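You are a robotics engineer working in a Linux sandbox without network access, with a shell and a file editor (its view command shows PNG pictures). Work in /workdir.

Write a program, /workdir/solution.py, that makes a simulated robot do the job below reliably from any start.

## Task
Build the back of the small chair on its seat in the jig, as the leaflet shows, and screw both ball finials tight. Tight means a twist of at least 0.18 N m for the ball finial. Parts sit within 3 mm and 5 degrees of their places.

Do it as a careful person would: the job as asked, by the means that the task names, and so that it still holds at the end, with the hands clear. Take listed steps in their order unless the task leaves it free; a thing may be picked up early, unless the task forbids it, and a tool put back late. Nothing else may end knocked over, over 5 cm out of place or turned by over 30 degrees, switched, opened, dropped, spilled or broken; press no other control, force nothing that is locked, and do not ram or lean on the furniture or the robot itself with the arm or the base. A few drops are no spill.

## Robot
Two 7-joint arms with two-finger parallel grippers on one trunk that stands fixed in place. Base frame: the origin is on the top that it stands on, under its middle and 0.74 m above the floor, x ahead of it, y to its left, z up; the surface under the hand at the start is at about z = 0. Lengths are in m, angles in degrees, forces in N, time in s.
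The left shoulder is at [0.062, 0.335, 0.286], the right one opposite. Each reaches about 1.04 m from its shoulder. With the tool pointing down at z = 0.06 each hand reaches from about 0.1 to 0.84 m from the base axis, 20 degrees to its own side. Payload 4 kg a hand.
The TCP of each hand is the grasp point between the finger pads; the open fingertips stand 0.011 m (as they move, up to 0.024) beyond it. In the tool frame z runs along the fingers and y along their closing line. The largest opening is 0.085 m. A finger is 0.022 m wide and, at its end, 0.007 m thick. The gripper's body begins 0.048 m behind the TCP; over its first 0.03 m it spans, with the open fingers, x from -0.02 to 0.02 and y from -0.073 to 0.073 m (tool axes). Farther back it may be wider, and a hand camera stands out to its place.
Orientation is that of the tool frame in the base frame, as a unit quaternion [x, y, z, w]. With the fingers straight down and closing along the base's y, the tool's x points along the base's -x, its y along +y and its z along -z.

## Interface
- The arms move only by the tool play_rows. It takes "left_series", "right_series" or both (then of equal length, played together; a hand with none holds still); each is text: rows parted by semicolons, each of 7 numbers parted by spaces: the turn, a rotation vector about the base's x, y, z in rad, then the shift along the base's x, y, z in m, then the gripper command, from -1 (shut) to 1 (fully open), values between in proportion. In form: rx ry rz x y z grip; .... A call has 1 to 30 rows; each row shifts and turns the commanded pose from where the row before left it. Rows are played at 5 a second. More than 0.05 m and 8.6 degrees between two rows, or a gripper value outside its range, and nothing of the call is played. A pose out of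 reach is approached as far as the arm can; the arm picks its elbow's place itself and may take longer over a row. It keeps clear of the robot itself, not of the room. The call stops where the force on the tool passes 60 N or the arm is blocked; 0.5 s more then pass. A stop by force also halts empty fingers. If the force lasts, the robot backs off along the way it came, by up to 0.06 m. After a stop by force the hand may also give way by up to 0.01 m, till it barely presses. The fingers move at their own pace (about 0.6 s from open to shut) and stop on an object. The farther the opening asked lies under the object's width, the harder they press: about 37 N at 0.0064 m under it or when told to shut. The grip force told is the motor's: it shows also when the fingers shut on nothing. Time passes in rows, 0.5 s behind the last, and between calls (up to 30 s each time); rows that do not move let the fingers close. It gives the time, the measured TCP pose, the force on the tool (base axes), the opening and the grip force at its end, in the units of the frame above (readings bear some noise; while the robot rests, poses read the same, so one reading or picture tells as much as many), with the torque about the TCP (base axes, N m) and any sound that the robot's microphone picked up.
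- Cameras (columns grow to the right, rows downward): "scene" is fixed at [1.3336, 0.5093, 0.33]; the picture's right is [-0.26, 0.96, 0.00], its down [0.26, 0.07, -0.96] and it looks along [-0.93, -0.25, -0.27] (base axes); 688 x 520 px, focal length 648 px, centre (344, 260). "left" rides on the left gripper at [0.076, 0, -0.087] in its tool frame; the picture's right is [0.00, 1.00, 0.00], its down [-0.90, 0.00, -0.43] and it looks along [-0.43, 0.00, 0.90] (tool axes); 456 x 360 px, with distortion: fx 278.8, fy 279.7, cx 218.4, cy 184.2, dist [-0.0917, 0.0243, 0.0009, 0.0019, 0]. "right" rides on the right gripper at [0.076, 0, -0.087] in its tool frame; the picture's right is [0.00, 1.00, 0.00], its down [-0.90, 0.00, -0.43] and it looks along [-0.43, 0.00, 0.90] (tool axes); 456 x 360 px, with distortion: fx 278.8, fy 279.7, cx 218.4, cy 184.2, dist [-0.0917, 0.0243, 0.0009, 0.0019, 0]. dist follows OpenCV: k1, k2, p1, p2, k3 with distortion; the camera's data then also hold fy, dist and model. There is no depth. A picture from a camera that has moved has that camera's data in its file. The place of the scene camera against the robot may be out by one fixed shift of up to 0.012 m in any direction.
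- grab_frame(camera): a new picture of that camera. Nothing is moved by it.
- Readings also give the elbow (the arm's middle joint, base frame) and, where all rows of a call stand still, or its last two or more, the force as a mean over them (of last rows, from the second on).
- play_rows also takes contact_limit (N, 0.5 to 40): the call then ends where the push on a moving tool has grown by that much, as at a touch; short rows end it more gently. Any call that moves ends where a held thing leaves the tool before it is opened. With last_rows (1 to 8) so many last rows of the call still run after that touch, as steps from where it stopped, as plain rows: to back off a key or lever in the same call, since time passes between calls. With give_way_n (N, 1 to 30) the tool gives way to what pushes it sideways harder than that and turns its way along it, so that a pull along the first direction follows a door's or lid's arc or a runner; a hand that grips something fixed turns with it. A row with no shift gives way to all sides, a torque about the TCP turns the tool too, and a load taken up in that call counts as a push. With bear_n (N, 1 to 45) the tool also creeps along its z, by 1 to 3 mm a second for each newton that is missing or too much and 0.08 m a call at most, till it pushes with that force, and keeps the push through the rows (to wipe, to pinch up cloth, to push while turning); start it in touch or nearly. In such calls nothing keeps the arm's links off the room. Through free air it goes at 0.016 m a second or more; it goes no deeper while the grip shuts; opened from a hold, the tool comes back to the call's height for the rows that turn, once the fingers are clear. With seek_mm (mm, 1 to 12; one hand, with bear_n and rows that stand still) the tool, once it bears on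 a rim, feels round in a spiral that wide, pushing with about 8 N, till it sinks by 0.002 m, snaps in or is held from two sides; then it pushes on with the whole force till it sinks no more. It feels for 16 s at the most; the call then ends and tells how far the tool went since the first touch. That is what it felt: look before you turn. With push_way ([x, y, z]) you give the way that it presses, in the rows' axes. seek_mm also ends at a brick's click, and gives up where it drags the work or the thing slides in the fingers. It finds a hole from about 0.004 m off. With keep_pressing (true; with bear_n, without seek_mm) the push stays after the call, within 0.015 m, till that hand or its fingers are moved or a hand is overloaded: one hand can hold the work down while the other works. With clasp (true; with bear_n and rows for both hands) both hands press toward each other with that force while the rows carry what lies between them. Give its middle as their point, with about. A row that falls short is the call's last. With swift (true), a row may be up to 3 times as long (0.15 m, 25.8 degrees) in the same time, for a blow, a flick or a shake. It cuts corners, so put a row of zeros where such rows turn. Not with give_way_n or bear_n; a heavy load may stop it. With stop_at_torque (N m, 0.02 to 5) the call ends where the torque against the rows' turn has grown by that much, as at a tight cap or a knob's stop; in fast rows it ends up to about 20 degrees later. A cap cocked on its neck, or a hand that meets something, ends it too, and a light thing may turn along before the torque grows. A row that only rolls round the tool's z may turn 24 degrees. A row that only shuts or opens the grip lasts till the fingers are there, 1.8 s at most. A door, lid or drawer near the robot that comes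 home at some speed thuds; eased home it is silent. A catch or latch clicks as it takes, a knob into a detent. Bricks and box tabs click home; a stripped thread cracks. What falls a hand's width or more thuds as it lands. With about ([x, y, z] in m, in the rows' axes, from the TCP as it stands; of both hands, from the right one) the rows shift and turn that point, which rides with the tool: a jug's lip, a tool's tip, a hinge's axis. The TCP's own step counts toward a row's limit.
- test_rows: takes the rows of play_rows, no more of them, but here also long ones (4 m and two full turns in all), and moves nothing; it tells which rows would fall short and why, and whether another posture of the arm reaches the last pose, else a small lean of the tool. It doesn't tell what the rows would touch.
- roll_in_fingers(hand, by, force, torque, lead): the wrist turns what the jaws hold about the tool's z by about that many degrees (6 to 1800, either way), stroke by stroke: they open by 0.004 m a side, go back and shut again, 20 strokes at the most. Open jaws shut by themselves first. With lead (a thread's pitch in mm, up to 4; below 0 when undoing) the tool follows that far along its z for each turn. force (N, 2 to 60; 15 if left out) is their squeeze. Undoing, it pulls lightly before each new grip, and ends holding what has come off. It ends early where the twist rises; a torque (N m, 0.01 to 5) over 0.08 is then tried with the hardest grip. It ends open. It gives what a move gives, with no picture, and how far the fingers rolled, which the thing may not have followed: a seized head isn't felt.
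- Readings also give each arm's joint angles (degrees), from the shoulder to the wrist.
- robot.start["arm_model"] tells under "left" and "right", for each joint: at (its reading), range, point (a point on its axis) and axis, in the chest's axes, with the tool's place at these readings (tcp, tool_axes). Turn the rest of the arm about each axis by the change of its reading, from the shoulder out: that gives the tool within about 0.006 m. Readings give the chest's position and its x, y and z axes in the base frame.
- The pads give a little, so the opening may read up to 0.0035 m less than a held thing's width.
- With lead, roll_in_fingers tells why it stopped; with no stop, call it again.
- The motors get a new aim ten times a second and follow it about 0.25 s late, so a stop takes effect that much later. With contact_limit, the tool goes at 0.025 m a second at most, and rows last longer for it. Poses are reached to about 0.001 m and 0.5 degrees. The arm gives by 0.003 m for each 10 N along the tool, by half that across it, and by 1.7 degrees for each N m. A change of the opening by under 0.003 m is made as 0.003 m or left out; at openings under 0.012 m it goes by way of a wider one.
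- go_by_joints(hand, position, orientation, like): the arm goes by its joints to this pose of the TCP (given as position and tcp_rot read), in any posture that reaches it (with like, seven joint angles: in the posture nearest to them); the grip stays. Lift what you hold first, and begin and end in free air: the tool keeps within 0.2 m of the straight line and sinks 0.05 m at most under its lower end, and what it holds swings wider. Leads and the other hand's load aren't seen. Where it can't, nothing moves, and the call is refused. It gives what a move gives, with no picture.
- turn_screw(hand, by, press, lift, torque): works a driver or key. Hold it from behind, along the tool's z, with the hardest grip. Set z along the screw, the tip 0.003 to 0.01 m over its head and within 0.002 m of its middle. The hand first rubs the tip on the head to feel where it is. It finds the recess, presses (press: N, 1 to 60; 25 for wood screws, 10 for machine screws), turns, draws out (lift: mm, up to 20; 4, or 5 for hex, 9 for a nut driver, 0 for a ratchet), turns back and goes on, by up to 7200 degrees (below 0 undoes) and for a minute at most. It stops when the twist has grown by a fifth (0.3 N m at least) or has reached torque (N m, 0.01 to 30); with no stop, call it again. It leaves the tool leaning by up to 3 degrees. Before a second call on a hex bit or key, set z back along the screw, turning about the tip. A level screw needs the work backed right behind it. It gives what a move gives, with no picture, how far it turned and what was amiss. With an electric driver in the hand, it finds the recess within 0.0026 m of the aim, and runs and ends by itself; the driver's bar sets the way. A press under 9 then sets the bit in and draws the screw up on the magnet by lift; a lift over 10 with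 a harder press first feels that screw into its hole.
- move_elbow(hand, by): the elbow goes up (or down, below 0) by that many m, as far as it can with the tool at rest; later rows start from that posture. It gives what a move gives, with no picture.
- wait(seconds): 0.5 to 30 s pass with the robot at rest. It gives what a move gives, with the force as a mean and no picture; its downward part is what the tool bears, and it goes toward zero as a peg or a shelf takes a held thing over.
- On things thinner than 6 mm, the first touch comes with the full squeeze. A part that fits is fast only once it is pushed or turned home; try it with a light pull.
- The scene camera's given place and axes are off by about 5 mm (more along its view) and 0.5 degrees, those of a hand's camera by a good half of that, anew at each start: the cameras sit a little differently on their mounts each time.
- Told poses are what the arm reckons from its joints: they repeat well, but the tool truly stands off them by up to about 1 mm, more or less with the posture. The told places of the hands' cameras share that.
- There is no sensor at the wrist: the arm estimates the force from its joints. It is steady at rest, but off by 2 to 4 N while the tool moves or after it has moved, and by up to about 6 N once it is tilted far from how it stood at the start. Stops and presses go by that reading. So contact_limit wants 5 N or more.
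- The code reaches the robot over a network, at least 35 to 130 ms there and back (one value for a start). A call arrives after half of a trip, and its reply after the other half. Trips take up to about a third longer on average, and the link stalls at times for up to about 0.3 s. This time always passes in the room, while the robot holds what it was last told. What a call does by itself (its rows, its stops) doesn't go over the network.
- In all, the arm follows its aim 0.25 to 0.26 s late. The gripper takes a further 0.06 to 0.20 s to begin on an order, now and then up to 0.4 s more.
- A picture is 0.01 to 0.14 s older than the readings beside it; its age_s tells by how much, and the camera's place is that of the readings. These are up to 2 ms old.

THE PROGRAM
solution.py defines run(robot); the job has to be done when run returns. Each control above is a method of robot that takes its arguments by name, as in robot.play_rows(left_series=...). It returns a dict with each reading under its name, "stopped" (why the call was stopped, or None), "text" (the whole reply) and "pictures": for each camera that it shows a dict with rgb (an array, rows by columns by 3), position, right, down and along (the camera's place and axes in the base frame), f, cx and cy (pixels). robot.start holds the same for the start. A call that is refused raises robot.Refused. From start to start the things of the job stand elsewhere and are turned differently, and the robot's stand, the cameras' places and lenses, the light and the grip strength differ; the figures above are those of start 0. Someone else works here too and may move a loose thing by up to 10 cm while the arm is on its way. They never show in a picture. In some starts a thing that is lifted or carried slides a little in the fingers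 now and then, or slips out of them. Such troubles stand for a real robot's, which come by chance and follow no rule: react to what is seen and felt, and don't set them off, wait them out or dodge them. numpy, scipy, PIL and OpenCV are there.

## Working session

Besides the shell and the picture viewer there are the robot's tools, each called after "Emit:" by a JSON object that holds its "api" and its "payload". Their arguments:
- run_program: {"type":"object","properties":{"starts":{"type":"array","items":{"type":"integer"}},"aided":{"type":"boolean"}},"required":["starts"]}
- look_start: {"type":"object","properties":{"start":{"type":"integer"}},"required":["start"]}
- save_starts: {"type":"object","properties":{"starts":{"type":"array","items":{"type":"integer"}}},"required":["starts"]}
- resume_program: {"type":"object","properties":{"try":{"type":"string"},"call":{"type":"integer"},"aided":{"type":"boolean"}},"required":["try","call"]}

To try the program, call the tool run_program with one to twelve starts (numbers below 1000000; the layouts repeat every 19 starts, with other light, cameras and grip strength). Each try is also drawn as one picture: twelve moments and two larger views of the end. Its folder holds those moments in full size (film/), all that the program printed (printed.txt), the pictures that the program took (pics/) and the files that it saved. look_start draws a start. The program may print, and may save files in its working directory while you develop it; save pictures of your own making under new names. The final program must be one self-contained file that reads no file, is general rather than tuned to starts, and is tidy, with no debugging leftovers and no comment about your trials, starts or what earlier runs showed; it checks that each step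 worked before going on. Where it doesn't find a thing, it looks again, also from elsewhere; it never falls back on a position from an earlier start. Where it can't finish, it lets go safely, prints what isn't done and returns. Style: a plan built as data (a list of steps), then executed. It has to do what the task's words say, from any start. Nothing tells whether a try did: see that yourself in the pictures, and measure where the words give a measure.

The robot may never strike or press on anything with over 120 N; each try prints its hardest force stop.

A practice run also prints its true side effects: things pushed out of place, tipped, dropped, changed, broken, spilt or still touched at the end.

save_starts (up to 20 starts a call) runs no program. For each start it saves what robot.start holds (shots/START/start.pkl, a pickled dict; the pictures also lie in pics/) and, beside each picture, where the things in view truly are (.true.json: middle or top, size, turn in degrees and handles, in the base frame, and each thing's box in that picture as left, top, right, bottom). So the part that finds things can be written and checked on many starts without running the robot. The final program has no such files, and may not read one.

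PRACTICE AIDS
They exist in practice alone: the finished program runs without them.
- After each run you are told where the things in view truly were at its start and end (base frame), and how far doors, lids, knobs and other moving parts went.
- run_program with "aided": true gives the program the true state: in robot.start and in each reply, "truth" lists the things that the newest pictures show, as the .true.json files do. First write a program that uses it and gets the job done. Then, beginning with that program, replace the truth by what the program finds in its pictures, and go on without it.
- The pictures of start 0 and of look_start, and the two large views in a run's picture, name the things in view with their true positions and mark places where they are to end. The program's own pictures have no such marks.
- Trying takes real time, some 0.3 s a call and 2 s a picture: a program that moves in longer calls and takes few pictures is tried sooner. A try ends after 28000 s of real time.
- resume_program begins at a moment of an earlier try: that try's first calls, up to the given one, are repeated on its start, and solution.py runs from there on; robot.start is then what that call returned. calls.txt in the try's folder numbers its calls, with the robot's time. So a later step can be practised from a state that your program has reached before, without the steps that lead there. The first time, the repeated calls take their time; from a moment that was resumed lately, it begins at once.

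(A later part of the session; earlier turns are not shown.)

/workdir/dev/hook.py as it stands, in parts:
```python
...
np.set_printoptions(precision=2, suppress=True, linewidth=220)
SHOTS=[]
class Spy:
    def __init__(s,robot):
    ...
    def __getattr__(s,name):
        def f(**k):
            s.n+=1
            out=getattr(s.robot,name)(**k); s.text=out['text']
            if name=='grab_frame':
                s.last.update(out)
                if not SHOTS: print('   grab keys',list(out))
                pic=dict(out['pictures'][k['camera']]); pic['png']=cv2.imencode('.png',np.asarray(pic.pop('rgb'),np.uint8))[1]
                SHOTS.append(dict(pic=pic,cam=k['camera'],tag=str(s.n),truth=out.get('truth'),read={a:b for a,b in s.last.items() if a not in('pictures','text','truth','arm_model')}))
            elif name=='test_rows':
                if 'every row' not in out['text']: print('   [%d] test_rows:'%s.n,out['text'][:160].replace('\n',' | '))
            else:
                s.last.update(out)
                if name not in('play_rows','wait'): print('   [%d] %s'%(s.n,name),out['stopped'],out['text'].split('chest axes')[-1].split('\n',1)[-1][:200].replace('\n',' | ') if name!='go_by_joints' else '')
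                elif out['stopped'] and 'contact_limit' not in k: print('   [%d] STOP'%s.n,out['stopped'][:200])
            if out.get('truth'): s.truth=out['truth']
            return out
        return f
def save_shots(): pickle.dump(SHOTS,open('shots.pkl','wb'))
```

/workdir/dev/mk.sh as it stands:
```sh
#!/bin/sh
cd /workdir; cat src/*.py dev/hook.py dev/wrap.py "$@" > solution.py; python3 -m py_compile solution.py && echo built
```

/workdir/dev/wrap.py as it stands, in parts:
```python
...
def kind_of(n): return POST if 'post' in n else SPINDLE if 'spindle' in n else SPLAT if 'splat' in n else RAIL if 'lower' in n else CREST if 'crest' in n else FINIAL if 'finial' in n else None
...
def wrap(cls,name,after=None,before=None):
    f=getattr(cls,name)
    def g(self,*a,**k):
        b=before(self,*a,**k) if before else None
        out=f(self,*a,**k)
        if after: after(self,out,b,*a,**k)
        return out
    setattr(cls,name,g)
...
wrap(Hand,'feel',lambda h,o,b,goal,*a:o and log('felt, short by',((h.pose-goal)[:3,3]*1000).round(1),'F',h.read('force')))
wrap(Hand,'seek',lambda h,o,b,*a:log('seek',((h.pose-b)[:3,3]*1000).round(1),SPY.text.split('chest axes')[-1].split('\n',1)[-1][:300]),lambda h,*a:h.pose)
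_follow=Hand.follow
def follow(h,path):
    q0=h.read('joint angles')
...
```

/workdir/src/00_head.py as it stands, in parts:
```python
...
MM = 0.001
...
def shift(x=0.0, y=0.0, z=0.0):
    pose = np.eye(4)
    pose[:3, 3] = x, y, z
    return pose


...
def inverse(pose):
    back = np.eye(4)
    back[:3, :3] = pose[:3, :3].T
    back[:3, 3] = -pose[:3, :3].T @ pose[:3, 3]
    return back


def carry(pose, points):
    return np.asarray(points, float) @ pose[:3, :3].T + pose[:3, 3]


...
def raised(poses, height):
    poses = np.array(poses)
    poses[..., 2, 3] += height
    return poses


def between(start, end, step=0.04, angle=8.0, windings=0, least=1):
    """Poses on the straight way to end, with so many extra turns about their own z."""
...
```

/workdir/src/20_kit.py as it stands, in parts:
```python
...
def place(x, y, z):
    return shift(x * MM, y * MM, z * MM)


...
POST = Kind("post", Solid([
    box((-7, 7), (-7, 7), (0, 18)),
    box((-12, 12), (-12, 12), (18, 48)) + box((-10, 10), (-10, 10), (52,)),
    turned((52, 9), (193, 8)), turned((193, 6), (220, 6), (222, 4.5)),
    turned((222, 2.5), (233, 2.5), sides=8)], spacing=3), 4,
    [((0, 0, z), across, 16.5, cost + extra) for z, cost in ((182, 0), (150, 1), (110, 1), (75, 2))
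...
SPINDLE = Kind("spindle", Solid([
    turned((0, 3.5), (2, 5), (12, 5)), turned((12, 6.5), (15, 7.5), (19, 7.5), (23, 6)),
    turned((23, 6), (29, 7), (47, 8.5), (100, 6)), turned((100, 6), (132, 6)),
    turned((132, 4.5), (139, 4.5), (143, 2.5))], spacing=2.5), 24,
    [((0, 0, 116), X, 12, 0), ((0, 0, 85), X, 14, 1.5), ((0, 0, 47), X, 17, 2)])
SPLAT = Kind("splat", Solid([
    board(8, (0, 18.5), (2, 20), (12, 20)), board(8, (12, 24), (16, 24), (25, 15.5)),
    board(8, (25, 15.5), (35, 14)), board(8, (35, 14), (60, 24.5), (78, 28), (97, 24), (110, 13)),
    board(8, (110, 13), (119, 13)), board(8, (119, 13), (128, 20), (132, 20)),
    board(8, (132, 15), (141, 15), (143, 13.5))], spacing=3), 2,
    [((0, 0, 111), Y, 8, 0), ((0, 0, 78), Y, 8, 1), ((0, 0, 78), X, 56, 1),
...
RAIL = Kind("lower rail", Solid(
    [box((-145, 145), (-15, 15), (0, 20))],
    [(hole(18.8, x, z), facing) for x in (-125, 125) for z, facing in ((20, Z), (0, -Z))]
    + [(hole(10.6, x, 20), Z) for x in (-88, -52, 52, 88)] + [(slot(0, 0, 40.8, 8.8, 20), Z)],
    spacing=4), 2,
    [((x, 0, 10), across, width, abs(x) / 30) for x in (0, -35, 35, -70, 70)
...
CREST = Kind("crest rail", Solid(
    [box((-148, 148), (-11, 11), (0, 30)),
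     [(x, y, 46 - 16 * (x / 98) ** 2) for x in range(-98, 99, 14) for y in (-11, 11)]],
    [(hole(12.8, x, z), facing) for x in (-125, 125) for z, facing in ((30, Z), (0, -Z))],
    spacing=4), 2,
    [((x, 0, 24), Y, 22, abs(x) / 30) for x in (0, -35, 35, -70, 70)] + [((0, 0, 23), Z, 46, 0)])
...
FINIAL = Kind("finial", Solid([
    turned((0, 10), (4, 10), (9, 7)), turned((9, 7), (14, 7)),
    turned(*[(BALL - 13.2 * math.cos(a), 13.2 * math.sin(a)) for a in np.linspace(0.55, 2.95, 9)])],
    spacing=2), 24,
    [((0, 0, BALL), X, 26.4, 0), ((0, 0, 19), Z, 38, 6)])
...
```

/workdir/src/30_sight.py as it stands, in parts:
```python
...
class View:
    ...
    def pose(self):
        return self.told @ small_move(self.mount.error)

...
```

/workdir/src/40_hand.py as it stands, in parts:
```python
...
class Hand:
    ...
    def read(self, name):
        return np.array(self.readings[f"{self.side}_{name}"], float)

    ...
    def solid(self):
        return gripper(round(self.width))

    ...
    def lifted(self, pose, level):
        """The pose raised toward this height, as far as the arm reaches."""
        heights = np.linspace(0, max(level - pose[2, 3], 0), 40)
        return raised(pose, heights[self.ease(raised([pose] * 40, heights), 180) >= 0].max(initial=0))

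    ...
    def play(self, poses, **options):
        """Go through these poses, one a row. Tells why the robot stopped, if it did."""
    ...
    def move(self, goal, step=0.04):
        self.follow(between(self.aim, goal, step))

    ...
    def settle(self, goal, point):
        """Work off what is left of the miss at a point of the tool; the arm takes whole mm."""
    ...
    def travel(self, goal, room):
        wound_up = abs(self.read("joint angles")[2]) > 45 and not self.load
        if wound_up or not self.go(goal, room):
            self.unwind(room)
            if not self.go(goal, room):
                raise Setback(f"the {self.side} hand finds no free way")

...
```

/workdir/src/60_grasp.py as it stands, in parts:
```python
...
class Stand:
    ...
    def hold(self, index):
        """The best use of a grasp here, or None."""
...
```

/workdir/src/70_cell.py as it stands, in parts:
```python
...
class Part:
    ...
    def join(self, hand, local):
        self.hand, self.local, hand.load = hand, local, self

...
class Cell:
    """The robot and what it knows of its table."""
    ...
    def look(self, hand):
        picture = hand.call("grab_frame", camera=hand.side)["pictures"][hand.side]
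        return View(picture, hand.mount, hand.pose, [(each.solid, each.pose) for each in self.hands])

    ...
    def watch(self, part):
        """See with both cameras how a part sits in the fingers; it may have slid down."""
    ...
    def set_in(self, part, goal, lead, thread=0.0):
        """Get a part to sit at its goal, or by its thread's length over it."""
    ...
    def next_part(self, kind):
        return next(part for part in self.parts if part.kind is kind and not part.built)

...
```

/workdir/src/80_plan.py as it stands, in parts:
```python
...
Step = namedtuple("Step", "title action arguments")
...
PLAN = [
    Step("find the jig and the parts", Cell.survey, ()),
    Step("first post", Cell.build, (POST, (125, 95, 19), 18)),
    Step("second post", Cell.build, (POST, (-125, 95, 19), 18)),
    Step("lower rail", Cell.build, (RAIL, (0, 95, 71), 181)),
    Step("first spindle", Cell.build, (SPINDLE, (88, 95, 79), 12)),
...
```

```bash
cd /workdir && python3 - <<'EOF'
s=open('dev/hook.py').read()
s=s.replace("SHOTS=[]\n","""SHOTS=[]; LOG=[]; say=print
def print(*a): LOG.append(' '.join(str(x) for x in a))
""").replace("                if not SHOTS: print('   grab keys',list(out))\n","")
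s=s.replace("def save_shots(): pickle.dump(SHOTS,open('shots.pkl','wb'))","""def save_shots():
    pickle.dump(SHOTS,open('shots.pkl','wb')); open('log.txt','w').write('\\n'.join(LOG)+'\\n')
    say(' | '.join(l[:90] for l in LOG if l[:1]!=' ' and not l.startswith(('done','stopped')))[-600:])""")
open('dev/hook.py','w').write(s)
s=open('dev/wrap.py').read()
s=s.replace("SPY.text.split('chest axes')[-1].split('\\n',1)[-1][:300]","SPY.text.split('chest axes')[-1].split('\\n',1)[-1][:200].replace('\\n',' | ')")
open('dev/wrap.py','w').write(s)
EOF
cat > dev/e20.py <<'EOF'

_put=Cell.put; SEEN=set()
def put(c,hand,part,hold,watched=False):
    if part.kind in SEEN or not watched: return _put(c,hand,part,hold,watched)
    SEEN.add(part.kind)
    def tool_at(height): return raised(hold.pose, height) @ inverse(part.local)
    c.travel(hand, hand.lifted(tool_at(hold.lead), tool_at(hold.lead + 0.035)[2, 3])); c.travel(c.right,c.lookout); c.watch(part)
    lead={POST:18,SPINDLE:12,SPLAT:12,RAIL:181,CREST:40,FINIAL:4}[part.kind]*MM
    depth={POST:6,SPINDLE:6,SPLAT:6,RAIL:70,CREST:39,FINIAL:4}[part.kind]*MM
    hand.move(tool_at(lead+5*MM),0.01); res=[]
    big=2 if part.kind in(RAIL,CREST) else 1
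    for d in [(i,0) for i in range(-3,4)]+[(0,i) for i in range(-3,4) if i]+[(i,i) for i in(-1,1)]+[(i,-i) for i in(-1,1)]:
        g=shift(*c.jig[:3,:2]@np.array(d)*MM*big)@tool_at(lead+5*MM)
        hand.move(g,0.01); hand.settle(g,part.local[:3,3])
        o=(part.pose[:3,3]-hold.pose[:3,3])@c.jig[:3,:3]*1000
        stop=hand.play(between(hand.aim,raised(hand.aim,-5*MM-depth),0.002*big),contact_limit=6)
        c.look(hand); z=(part.pose[2,3]-hold.pose[2,3]-lead)*1000
        t=min((t for t in SPY.truth if kind_of(t['name']) is part.kind),key=lambda t:np.linalg.norm(t['centre']-part.pose[:3,3]))
        print('  peck',part.kind.name,o[:2].round(1),'z %.1f'%z,'STOP' if stop else '','true',((np.array(t['centre'])-carry(hold.pose,part.kind.solid.middle))@c.jig[:3,:3]*1000).round(1),t['tilt'])
        hand.move(raised(hand.aim,tool_at(lead+5*MM)[2,3]-hand.aim[2,3]),0.01)
    return _put(c,hand,part,hold,watched)
Cell.put=put
def screw_on(c,kind,spot,lead,thread):
    part, goal = c.next_part(kind), c.jig @ place(*spot)
    c.set_in(part, goal, lead * MM, thread * MM)
PLAN[-2:]=[Step('f',screw_on,PLAN[-2].arguments)]
EOF
dev/mk.sh dev/e20.py
```

```text
built
```

Emit:
{"api": "run_program", "payload": {"starts": [2], "aided": true}}

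```text
start 2: the program ran to its end; ended at 406 s after 276 calls; force stops 0; side effects: none; picture: runs/024_start2/film.png
truly, at the start (base frame, m): chair post middle [0.12, -0.05, 0.123], turned 45.0 degrees; chair post middle [0.17, 0.0, 0.123], turned 45.0 degrees; lower back rail middle [0.609, 0.279, 0.01], turned 137.0 degrees; turned spindle middle [0.144, -0.117, 0.084], turned 45.0 degrees; turned spindle middle [0.175, -0.086, 0.084], turned 45.0 degrees; turned spindle middle [0.206, -0.055, 0.084], turned 45.0 degrees; turned spindle middle [0.238, -0.024, 0.084], turned 45.0 degrees; vase splat middle [0.24, -0.12, 0.084], turned 45.0 degrees; arched crest rail middle [0.63, 0.374, 0.023], turned -38.0 degrees; ball finial middle [0.719, 0.418, 0.013], turned 37.0 degrees; ball finial middle [0.664, 0.483, 0.013], turned -148.0 degrees; small chair seat middle [0.431, 0.134, 0.025], turned 45.0 degrees; leaflet middle [0.414, 0.607, 0.133], turned 55.0 degrees
truly, at the end (base frame, m): chair post middle [0.149, -0.027, 0.128], turned 45.0 degrees; chair post middle [0.171, 0.002, 0.123], turned 45.0 degrees; lower back rail middle [0.609, 0.279, 0.01], turned 137.0 degrees; turned spindle middle [0.144, -0.117, 0.084], turned 45.0 degrees; turned spindle middle [0.175, -0.086, 0.084], turned 45.0 degrees; turned spindle middle [0.206, -0.055, 0.084], turned 45.0 degrees; turned spindle middle [0.238, -0.024, 0.084], turned 45.0 degrees; vase splat middle [0.24, -0.12, 0.084], turned 45.0 degrees; arched crest rail middle [0.63, 0.374, 0.023], turned -38.0 degrees; ball finial middle [0.719, 0.418, 0.013], turned 37.0 degrees; ball finial middle [0.664, 0.483, 0.013], turned -148.0 degrees
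first post: the post does not go in | first post: the left hand finds no free way | first post: the left hand finds no free way | first post: the left hand finds no free way | first post: the left hand finds no free way | first post: the left hand finds no free way | not done: first post, second post, lower rail, first spindle, second spindle, third spindl
```

```bash
cd /workdir && grep -v "go_by" runs/024_start2/log.txt | cut -c1-170 | tail -n +8 | head -70
```

```text
done: find the jig and the parts
   [73 128s] picked post tilt 0 cost 0.0 open 38 width 16.5
   [78 142s] watch q0.71 n333 moved [ 0.6 -0.6  0.2] 0.9 err[ 0.9 -0.8  1.6] tilt0/1 F [-0.4 -1.7 -0.1]
  peck post [-3.6 -0.1] z 1.5 STOP true [-4.4  0.8 18.5] 1
  peck post [-2.  -0.1] z -5.4  true [-0.2  0.8 11.5] 1
  peck post [-1.6 -0.2] z -5.2  true [ 0.5  1.5 11.5] 1
  peck post [0.1 0.5] z -5.3  true [ 1.2  2.2 11.5] 1
  peck post [1.3 0.1] z -6.4  true [ 1.2  2.2 10.5] 1
  peck post [1.6 0.3] z -6.5  true [ 1.9  1.5 10.5] 1
  peck post [3.6 0.1] z -5.7  true [ 2.7  2.2 11.5] 2
  peck post [-0.3 -3.4] z 1.3 STOP true [-0.9 -2.7 18.5] 1
  peck post [ 0.2 -2.2] z 1.1 STOP true [ 0.5 -1.3 18.5] 1
  peck post [-0.6 -0.9] z 1.1 STOP true [-0.9  0.1 17.5] 1
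  peck post [-0.2  0.8] z 1.2 STOP true [-0.9  2.9 18.5] 1
  peck post [-0.1  2. ] z 1.1 STOP true [-0.9  4.3 18.5] 1
  peck post [0.  2.8] z 1.2 STOP true [-0.2  5.  18.5] 1
  peck post [-1.2 -1.3] z 1.1 STOP true [-1.6  0.8 18.5] 1
  peck post [1.2 0.6] z 1.4 STOP true [ 1.2  3.6 18.5] 1
  peck post [-1.3  1.3] z 1.2 STOP true [-2.3  4.3 18.5] 1
  peck post [ 1.3 -1.4] z 0.9 STOP true [ 1.2  0.8 17.5] 1
   [184 236s] watch q0.54 n333 moved [-6.5  6.5 -0.4] 2.7 err[ 0.2 -0.3  0. ] tilt2/3 F [ 0.4 -0.8  1. ]
   [186 240s] felt, short by [ 0.8 -0.8 26.6] F [-0.4 -0.8  0.9]
   [188 240s] watch q0.55 n333 moved [-0.6  0.6 -0.2] 0.3 err[ 0.4 -0.2  0.5] tilt1/0 F [-0.4 -0.8  0.9]
   [190 240s] watch q0.55 n333 moved [ 0.1 -0.1  0.1] 0.0 err[ 0.5 -0.3  0.7] tilt1/0 F [-0.4 -0.8  0.9]
   [191 259s] seek [ 1.3  1.  -1.6] : [[1.0, 0.0, 0.0001], [0.0, 1.0, 0.0001], [-0.0001, -0.0001, 1.0]]
   [192 260s] felt, short by [ 0.9 -0.6 22.9] F [ 0.3 -1.3  0.8]
   [194 260s] watch q0.55 n327 moved [-2.3  2.3  2.4] 1.3 err[-0.1  0.1 -0.4] tilt1/1 F [ 0.3 -1.3  0.8]
   [196 260s] watch q0.54 n328 moved [ 0.  -0.  -0.1] 0.1 err[-0.2  0.1 -1.6] tilt1/1 F [ 0.3 -1.3  0.8]
   [199 264s] felt, short by [ 0.5 -0.7 26.1] F [ 0.7 -1.1  1.6]
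   [201 264s] watch q0.52 n329 moved [-0.3  0.3  0. ] 0.0 err[ 1.  -0.2 -1.2] tilt2/0 F [ 0.7 -1.1  1.6]
   [203 264s] watch q0.52 n327 moved [-0.1  0.1  0.1] 0.1 err[ 1.  -0.2 -1.1] tilt2/0 F [ 0.7 -1.1  1.6]
   [204 282s] seek [ 1.   1.3 -1.1] : [[1.0, 0.0, 0.0001], [0.0, 1.0, 0.0001], [-0.0001, -0.0001, 1.0]]
   [205 284s] felt, short by [ 0.9  0.2 23.8] F [-0.4 -0.9 -0.5]
   [207 284s] watch q0.53 n322 moved [-0.9  0.9  1.9] 0.3 err[0.7 0.1 0.5] tilt2/0 F [-0.4 -0.9 -0.5]
first post: the post does not go in
   [212 298s] watch q0.57 n179 moved [  1.5   1.4 -14.2] 1.1 err[  0.    1.1 -14.7] tilt2/1 F [-0.1 -2.2 -0.2]
   [216 303s] felt, short by [-0.1 -0.4 11.9] F [-0.5 -1.6 -0.3]
   [218 303s] watch q0.72 n167 moved [1.8 1.8 5.5] 0.0 err[ 1.6  1.7 -8.7] tilt1/0 F [-0.5 -1.6 -0.3]
   [220 303s] watch q0.74 n156 moved [-1.  -1.   4.1] 0.7 err[ 1.5  1.6 -4.6] tilt1/1 F [-0.5 -1.6 -0.3]
   [221 322s] seek [-0.3  0.3 -4.1] : [[1.0, 0.0, 0.0], [0.0, 1.0, 0.0], [0.0, 0.0, 1.0]]
   [222 323s] felt, short by [-0.6 -0.2 15.9] F [ 0.7 -0.4 -1.3]
   [224 323s] watch q0.79 n162 moved [ 1.2  1.1 -1.8] 0.4 err[ 2.8  2.2 -8.6] tilt1/0 F [ 0.7 -0.4 -1.3]
   [226 323s] watch q0.77 n168 moved [ 0.5  0.5 -2.7] 0.2 err[  2.    2.4 -11.3] tilt1/0 F [ 0.7 -0.4 -1.3]
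   [230 329s] felt, short by [-0.9  0.1 15.7] F [ 1.4 -0.4 -0.9]
   [232 329s] watch q0.73 n164 moved [0.2 0.2 1.2] 0.4 err[  2.6   2.5 -10.1] tilt0/1 F [ 1.4 -0.4 -0.9]
   [234 329s] watch q0.72 n172 moved [ 0.6  0.5 -4.5] 0.5 err[  2.5   2.4 -14.6] tilt0/1 F [ 1.4 -0.4 -0.9]
   [235 347s] seek [ 0.5 -1.5 -1.2] : [[1.0, 0.0, 0.0], [0.0, 1.0, 0.0], [0.0, 0.0, 1.0]]
   [236 348s] felt, short by [ 0.2 -0.8 10. ] F [1.1 1.  1.1]
   [238 348s] watch q0.62 n170 moved [1.7 1.7 1.3] 1.0 err[  2.3   2.1 -14.9] tilt1/2 F [1.1 1.  1.1]
   [239 350s] felt, short by [ -0.4  -0.3 300.9] F [ 0.3 -1.   0. ]
   [260 385s] search post [('0.76', 585)]
first post: the left hand finds no free way
first post: the left hand finds no free way
first post: the left hand finds no free way
first post: the left hand finds no free way
first post: the left hand finds no free way
not done: first post, second post, lower rail, first spindle, second spindle, third spindle, fourth spindle, splat, crest rail, f
   [276 406s] end; cpu 25
```

```bash
cd /workdir; ls; wc -l src/*.py dev/*.py; cat src/00_head.py src/10_solid.py src/20_kit.py
```

```text
__pycache__
dev
pics
runs
shots
solution.py
src
start0
   108 src/00_head.py
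   102 src/10_solid.py
   124 src/20_kit.py
   174 src/30_sight.py
   243 src/40_hand.py
   100 src/50_find.py
   111 src/60_grasp.py
   437 src/70_cell.py
    44 src/80_plan.py
     2 dev/all.py
     1 dev/arm0.py
    61 dev/dv.py
    29 dev/e1.py
    31 dev/e10.py
    21 dev/e11.py
    13 dev/e12.py
    46 dev/e2.py
    26 dev/e20.py
    39 dev/e3.py
    54 dev/e4.py
    32 dev/e5.py
    38 dev/e6.py
    17 dev/e7.py
    19 dev/e8.py
    83 dev/e9.py
    26 dev/geo.py
    29 dev/hook.py
    58 dev/kin0.py
    53 dev/lib0.py
    70 dev/lib1.py
    15 dev/mont.py
    12 dev/pm.py
    44 dev/t3.py
    26 dev/trouble.py
    62 dev/wrap.py
  2350 total
"""Build the back of the small chair on its seat and screw both ball finials tight.

The left hand does the work. The right hand watches what it holds from the side, and helps to
turn over a rail that has fallen. Only the shapes of the kit are known beforehand: every place is
found by fitting their outlines to the pictures. Lengths are in m, angles in degrees, poses are
4 x 4 matrices in the base frame.
"""
import itertools
import math
from collections import namedtuple
from functools import lru_cache

import cv2
import numpy as np
from scipy import ndimage
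from scipy.spatial import ConvexHull
from scipy.spatial.transform import Rotation

MM = 0.001
X, Y, Z = np.eye(3)


class Setback(Exception):
    """Something did not go as meant; the step may be tried again."""


# ---------------------------------------------------------------------------------- poses

def shift(x=0.0, y=0.0, z=0.0):
    pose = np.eye(4)
    pose[:3, 3] = x, y, z
    return pose


def turn(axis, degrees=None):
    """A turn about an axis; without degrees, the axis is a rotation vector in rad."""
    vector = np.array(axis, float) * (1.0 if degrees is None else math.radians(degrees))
    pose = np.eye(4)
    pose[:3, :3] = cv2.Rodrigues(vector)[0]
    return pose


def frame(x, z, origin):
    """The pose with this z axis, and with its x axis as near to x as can be."""
    z = unit(z)
    y = unit(np.cross(z, x))
    pose = shift(*origin)
    pose[:3, :3] = np.column_stack([np.cross(y, z), y, z])
    return pose


def unit(vectors):
    vectors = np.asarray(vectors, float)
    return vectors / (np.linalg.norm(vectors, axis=-1, keepdims=True) + 1e-12)


def inverse(pose):
    back = np.eye(4)
    back[:3, :3] = pose[:3, :3].T
    back[:3, 3] = -pose[:3, :3].T @ pose[:3, 3]
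    return back


def carry(pose, points):
    return np.asarray(points, float) @ pose[:3, :3].T + pose[:3, 3]


def turn_between(start, end):
    """The rotation vector (base axes, rad) that leads from one pose to another."""
    return Rotation.from_matrix(end[:3, :3] @ start[:3, :3].T).as_rotvec()


def apart(first, second):
    """Distance and angle between two poses."""
    return (np.linalg.norm(first[:3, 3] - second[:3, 3]),
            math.degrees(np.linalg.norm(turn_between(first, second))))


def heading(degrees):
    return np.array([math.cos(math.radians(degrees)), math.sin(math.radians(degrees)), 0.0])


def azimuth(vector):
    return math.degrees(math.atan2(vector[1], vector[0]))


def raised(poses, height):
    poses = np.array(poses)
    poses[..., 2, 3] += height
    return poses


def between(start, end, step=0.04, angle=8.0, windings=0, least=1):
    """Poses on the straight way to end, with so many extra turns about their own z."""
    swing = unit(np.cross(start[:3, 2], end[:3, 2])) * math.acos(np.clip(start[:3, 2] @ end[:3, 2], -1, 1))
    left = inverse(turn(swing) @ start) @ end
    roll = math.atan2(left[1, 0], left[0, 0]) + windings * math.tau
    way = end[:3, 3] - start[:3, 3]
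    count = max(least, math.ceil(np.linalg.norm(way) / step),
                math.ceil(math.degrees(math.hypot(roll, np.linalg.norm(swing))) / angle))
    poses = []
    for share in np.arange(1, count + 1) / count:
        pose = turn(swing * share) @ start @ turn(roll * share * Z)
        pose[:3, 3] = start[:3, 3] + share * way
        poses.append(pose)
    return poses


# --------------------------------------------------------------------------------- shapes

class Solid:
    """A union of convex pieces, each given by its corners in mm, with the rims of its holes."""

    def __init__(self, pieces, holes=(), spacing=5.0):
        self.pieces = [np.asarray(piece, float) * MM for piece in pieces]
        self.spacing = spacing * MM
        planes, edges = [], []
        for corners in self.pieces:
            hull = ConvexHull(corners)
            planes.append(np.unique(hull.equations.round(6), axis=0))
            for face, (triangle, beside) in enumerate(zip(hull.simplices, hull.neighbors)):
                for corner, other in enumerate(beside):
                    normals = hull.equations[[face, other], :3]
                    if other > face and normals[0] @ normals[1] < 0.9999:
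                        edges.append((*corners[np.delete(triangle, corner)], *normals))
        self.planes = np.vstack(planes)
        self.first_plane = np.cumsum([0] + [len(group) for group in planes[:-1]])
        self.corners = np.vstack(self.pieces)
        self.low, self.high = self.corners.min(0), self.corners.max(0)
        self.middle = (self.low + self.high) / 2
        self.edges = self._sample(edges)
        self.rims = self._sample([(rim[i - 1] * MM, rim[i] * MM, facing, facing)
                                  for rim, facing in holes for i in range(len(rim))])
        points = np.vstack([self.corners, self.edges[:, 0]])
        cells = np.round(points / (0.7 * self.spacing))
        self.skin = points[np.unique(cells, axis=0, return_index=True)[1]]

    def _sample(self, edges):
        """Rows of (point, direction, the normals of the two faces) along the edges."""
        rows = []
        for start, end, *normals in edges:
            count = max(1, round(np.linalg.norm(end - start) / self.spacing))
            rows += [(start + (end - start) * (i + 0.5) / count, unit(end - start), *normals)
                     for i in range(count)]
        return np.array(rows, float).reshape(-1, 4, 3)

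    def within(self, points, margin):
        """Which of these points lie within margin of the solid."""
        near = ((points > self.low - margin) & (points < self.high + margin)).all(1)
        heights = points[near] @ self.planes[:, :3].T + self.planes[:, 3]
        near[near] = (np.maximum.reduceat(heights, self.first_plane, axis=1) < margin).any(1)
        return near

    def depth(self, eye, rays):
        """How many of its own lengths each ray from the eye runs before it meets the solid."""
        depths = np.full(len(rays), np.inf)
        with np.errstate(divide="ignore", invalid="ignore"):
            slabs = np.sort([(self.low - eye) / rays, (self.high - eye) / rays], axis=0)
            near = slabs[0].max(1) <= slabs[1].min(1)
            slope = rays[near] @ self.planes[:, :3].T
            reach = -(self.planes[:, :3] @ eye + self.planes[:, 3]) / slope
        enter = np.maximum.reduceat(np.where(slope < 0, reach, -np.inf), self.first_plane, axis=1)
        leave = np.minimum.reduceat(np.where(slope >= 0, reach, np.inf), self.first_plane, axis=1)
        depths[near] = np.where((enter < leave) & (enter > 0), enter, np.inf).min(1)
        return depths


class Room:
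    """Things to keep clear of, each a solid with its pose."""

    def __init__(self, things):
        self.things = [(solid, inverse(pose), carry(pose, solid.skin)) for solid, pose in things]
        self.lows = np.array([carry(pose, solid.corners).min(0) for solid, pose in things])
        self.highs = np.array([carry(pose, solid.corners).max(0) for solid, pose in things])

    def clear(self, solid, pose, margin):
        corners = carry(pose, solid.corners)
        close = (self.lows < corners.max(0) + margin) & (self.highs > corners.min(0) - margin)
        back = inverse(pose)
        return not any(other.within(carry(into_other @ pose, solid.skin), margin).any()
                       or solid.within(carry(back, skin), margin).any()
                       for other, into_other, skin in itertools.compress(self.things, close.all(1)))


def box(xs, ys, zs):
    return list(itertools.product(xs, ys, zs))


def ring(radius, z, x=0.0, sides=20):
    angles = (np.arange(sides) + 0.5) * math.tau / sides
    radius *= 2 / (1 + math.cos(math.pi / sides))
    return np.column_stack([x + radius * np.cos(angles), radius * np.sin(angles), np.full(sides, z)])


def turned(*profile, sides=20):
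    """A convex piece that is round about z, from (height, radius) pairs."""
    return np.vstack([ring(radius, z, sides=sides) for z, radius in profile])


def board(thickness, *profile):
    """A convex piece of a flat board in the x-z plane, from (height, half width) pairs."""
    return [corner for z, half in profile
            for corner in box((-half, half), (-thickness / 2, thickness / 2), (z,))]


def slot(x, y, length, width, z):
    return np.array([(x + i * length / 2, y + j * width / 2, z)
                     for i, j in ((-1, -1), (1, -1), (1, 1), (-1, 1))])


def hole(diameter, x, z, y=0.0):
    return ring(diameter / 2, z, x, sides=12) + (0, y, 0)


def place(x, y, z):
    return shift(x * MM, y * MM, z * MM)


def half_turns(count):
    return [turn(Z, 360 * i / count) for i in range(count)]


# A grip: a point on the part's middle line (mm), the closing line, the width there (mm), a cost.
Grip = namedtuple("Grip", "point across width cost")


class Kind:
    """A kind of part. Its z points up in the chair, from its foot; symmetry counts its like turns."""

    def __init__(self, name, solid, symmetry, grips):
        self.name, self.solid, self.grips = name, solid, [Grip(*grip) for grip in grips]
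        self.alike = half_turns(symmetry)
        self.round = symmetry > 4
        self.size = solid.high - solid.low
        self.axis = np.eye(3)[np.argmax(self.size)]


POST = Kind("post", Solid([
    box((-7, 7), (-7, 7), (0, 18)),
    box((-12, 12), (-12, 12), (18, 48)) + box((-10, 10), (-10, 10), (52,)),
    turned((52, 9), (193, 8)), turned((193, 6), (220, 6), (222, 4.5)),
    turned((222, 2.5), (233, 2.5), sides=8)], spacing=3), 4,
    [((0, 0, z), across, 16.5, cost + extra) for z, cost in ((182, 0), (150, 1), (110, 1), (75, 2))
     for across, extra in ((X, 0), (unit(X + Y), 1))])

SPINDLE = Kind("spindle", Solid([
    turned((0, 3.5), (2, 5), (12, 5)), turned((12, 6.5), (15, 7.5), (19, 7.5), (23, 6)),
    turned((23, 6), (29, 7), (47, 8.5), (100, 6)), turned((100, 6), (132, 6)),
    turned((132, 4.5), (139, 4.5), (143, 2.5))], spacing=2.5), 24,
    [((0, 0, 116), X, 12, 0), ((0, 0, 85), X, 14, 1.5), ((0, 0, 47), X, 17, 2)])

SPLAT = Kind("splat", Solid([
    board(8, (0, 18.5), (2, 20), (12, 20)), board(8, (12, 24), (16, 24), (25, 15.5)),
    board(8, (25, 15.5), (35, 14)), board(8, (35, 14), (60, 24.5), (78, 28), (97, 24), (110, 13)),
    board(8, (110, 13), (119, 13)), board(8, (119, 13), (128, 20), (132, 20)),
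    board(8, (132, 15), (141, 15), (143, 13.5))], spacing=3), 2,
    [((0, 0, 111), Y, 8, 0), ((0, 0, 78), Y, 8, 1), ((0, 0, 78), X, 56, 1),
     ((0, 0, 130), X, 40, 2), ((0, 0, 14), X, 48, 3)])

RAIL = Kind("lower rail", Solid(
    [box((-145, 145), (-15, 15), (0, 20))],
    [(hole(18.8, x, z), facing) for x in (-125, 125) for z, facing in ((20, Z), (0, -Z))]
    + [(hole(10.6, x, 20), Z) for x in (-88, -52, 52, 88)] + [(slot(0, 0, 40.8, 8.8, 20), Z)],
    spacing=4), 2,
    [((x, 0, 10), across, width, abs(x) / 30) for x in (0, -35, 35, -70, 70)
     for across, width in ((Y, 30), (Z, 20))])

CREST = Kind("crest rail", Solid(
    [box((-148, 148), (-11, 11), (0, 30)),
     [(x, y, 46 - 16 * (x / 98) ** 2) for x in range(-98, 99, 14) for y in (-11, 11)]],
    [(hole(12.8, x, z), facing) for x in (-125, 125) for z, facing in ((30, Z), (0, -Z))],
    spacing=4), 2,
    [((x, 0, 24), Y, 22, abs(x) / 30) for x in (0, -35, 35, -70, 70)] + [((0, 0, 23), Z, 46, 0)])

BALL = 25  # the height of a finial's ball over its base, in mm
FINIAL = Kind("finial", Solid([
    turned((0, 10), (4, 10), (9, 7)), turned((9, 7), (14, 7)),
    turned(*[(BALL - 13.2 * math.cos(a), 13.2 * math.sin(a)) for a in np.linspace(0.55, 2.95, 9)])],
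    spacing=2), 24,
    [((0, 0, BALL), X, 26.4, 0), ((0, 0, 19), Z, 38, 6)])

# The jig with the seat in it. Its x runs along the chair's back, its y from the front to the back.
SEAT_TOP = 37
SEAT = [(side * x, y, z) for side in (-1, 1) for z in (12, SEAT_TOP) for x, y in
        [(146, 120), (150, 116)]
        + [(90 + 60 * math.cos(a), -60 - 60 * math.sin(a)) for a in np.linspace(0, math.pi / 2, 7)]]
MORTISES = [(slot(x, 95, 14.6, 14.6, SEAT_TOP), Z) for x in (-125, 125)]
JIG = Solid([box((-175, 175), (-145, 145), (0, 12)), SEAT]
            + [box((side * 150.5, side * 170.5), (-60, 100), (12, 24)) for side in (-1, 1)]
            + [box((-80, 80), (side * 120.5, side * 140.5), (12, 24)) for side in (-1, 1)],
            MORTISES, spacing=6)

RACK = Solid([box((-90, 90), (-95, 95), (0, 24))], spacing=4)
RACK_HOLES = ([(POST, place(x, 65, 6)) for x in (-35, 35)]
              + [(SPINDLE, place(x, 0, 12)) for x in (-66, -22, 22, 66)] + [(SPLAT, place(0, -70, 12))])

LEAFLET = Solid([box((-210, 210), (-96, -93), (0,)) + box((-210, 210), (44, 47), (265,)),
                 box((-210, 210), (-93, 96), (0, 2)),
                 box((-150, 150), (-90, 90), (2,)) + box((-150, 150), (10,), (200,))], spacing=8)
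TABLE = Solid([box((-2000, 2000), (-2000, 2000), (-50, 0))], spacing=4000)
COLUMN = Solid([turned((0, 48), (350, 48), sides=10)], spacing=15)  # the foot of an arm
MAST = Solid([turned((0, 35), (900, 35), sides=10) + (-30, -15, 0)], spacing=15)
UNKNOWN = Solid([box((-2000, 2000), (-2000, 2000), (0, 270))], spacing=4000)  # before the first look


# Points on the edges of the open pads in the tool frame, and the ways from their dark to their bright sides.
PAD_EDGES = np.hstack([np.array([np.linspace(start, end, 14)[1:-1] * MM, [way] * 12]) * (1, side, 1)
                       for side in (-1, 1) for start, end, way in (
                           ((10.7, 43.9, 11), (10.7, 43.9, -25.9), Y), ((10.7, 43.9, -25.9), (10.7, 48.9, -25.9), Z),
                           ((10.7, 42.6, 11), (-10.7, 42.6, 11), Z), ((-10.7, 42.6, 11), (-10.7, 42.6, -18), -X))])


def fingertip(width):
    """How far the fingertips stand beyond the TCP at this opening, both in mm."""
    return 24 - 13 * (max(width - 20, 0) / 65) ** 2


@lru_cache(maxsize=None)
def gripper(width):
    """A hand up to its wrist in the tool frame, at this opening in mm."""
    half, tip = width / 2, fingertip(width)
    finger = [box((-11, 11), (half, half + 7), (tip - 37, tip)),
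              box((-13.5, 13.5), (half + 4, half + 12), (tip - 37, tip - 6))
              + box((-13.5, 13.5), (half + 22,), (tip - 32,)),
              box((-20, 20), (half + 4, half + 30), (tip - 39,))
              + box((-20, 20), (8,), (-55,)) + box((-20, 20), (8, 62 + width / 8), (-70, -92))]
    pieces = [np.multiply(piece, (1, side, 1)) for piece in finger for side in (-1, 1)]
    return Solid(pieces + [box((-20, 20), (-30, 30), (-48,)) + box((-36, 36), (-38, 38), (-95,)),
                           box((-54, 0), (-19, 19), (-120, -80)),
                           box((30, 98), (-23, 23), (-118, -78)),
                           box((0, 84), (-46, 46), (-170, -133)),
                           turned((-355, 48), (-135, 48), (-100, 40), sides=10)], spacing=7)
```

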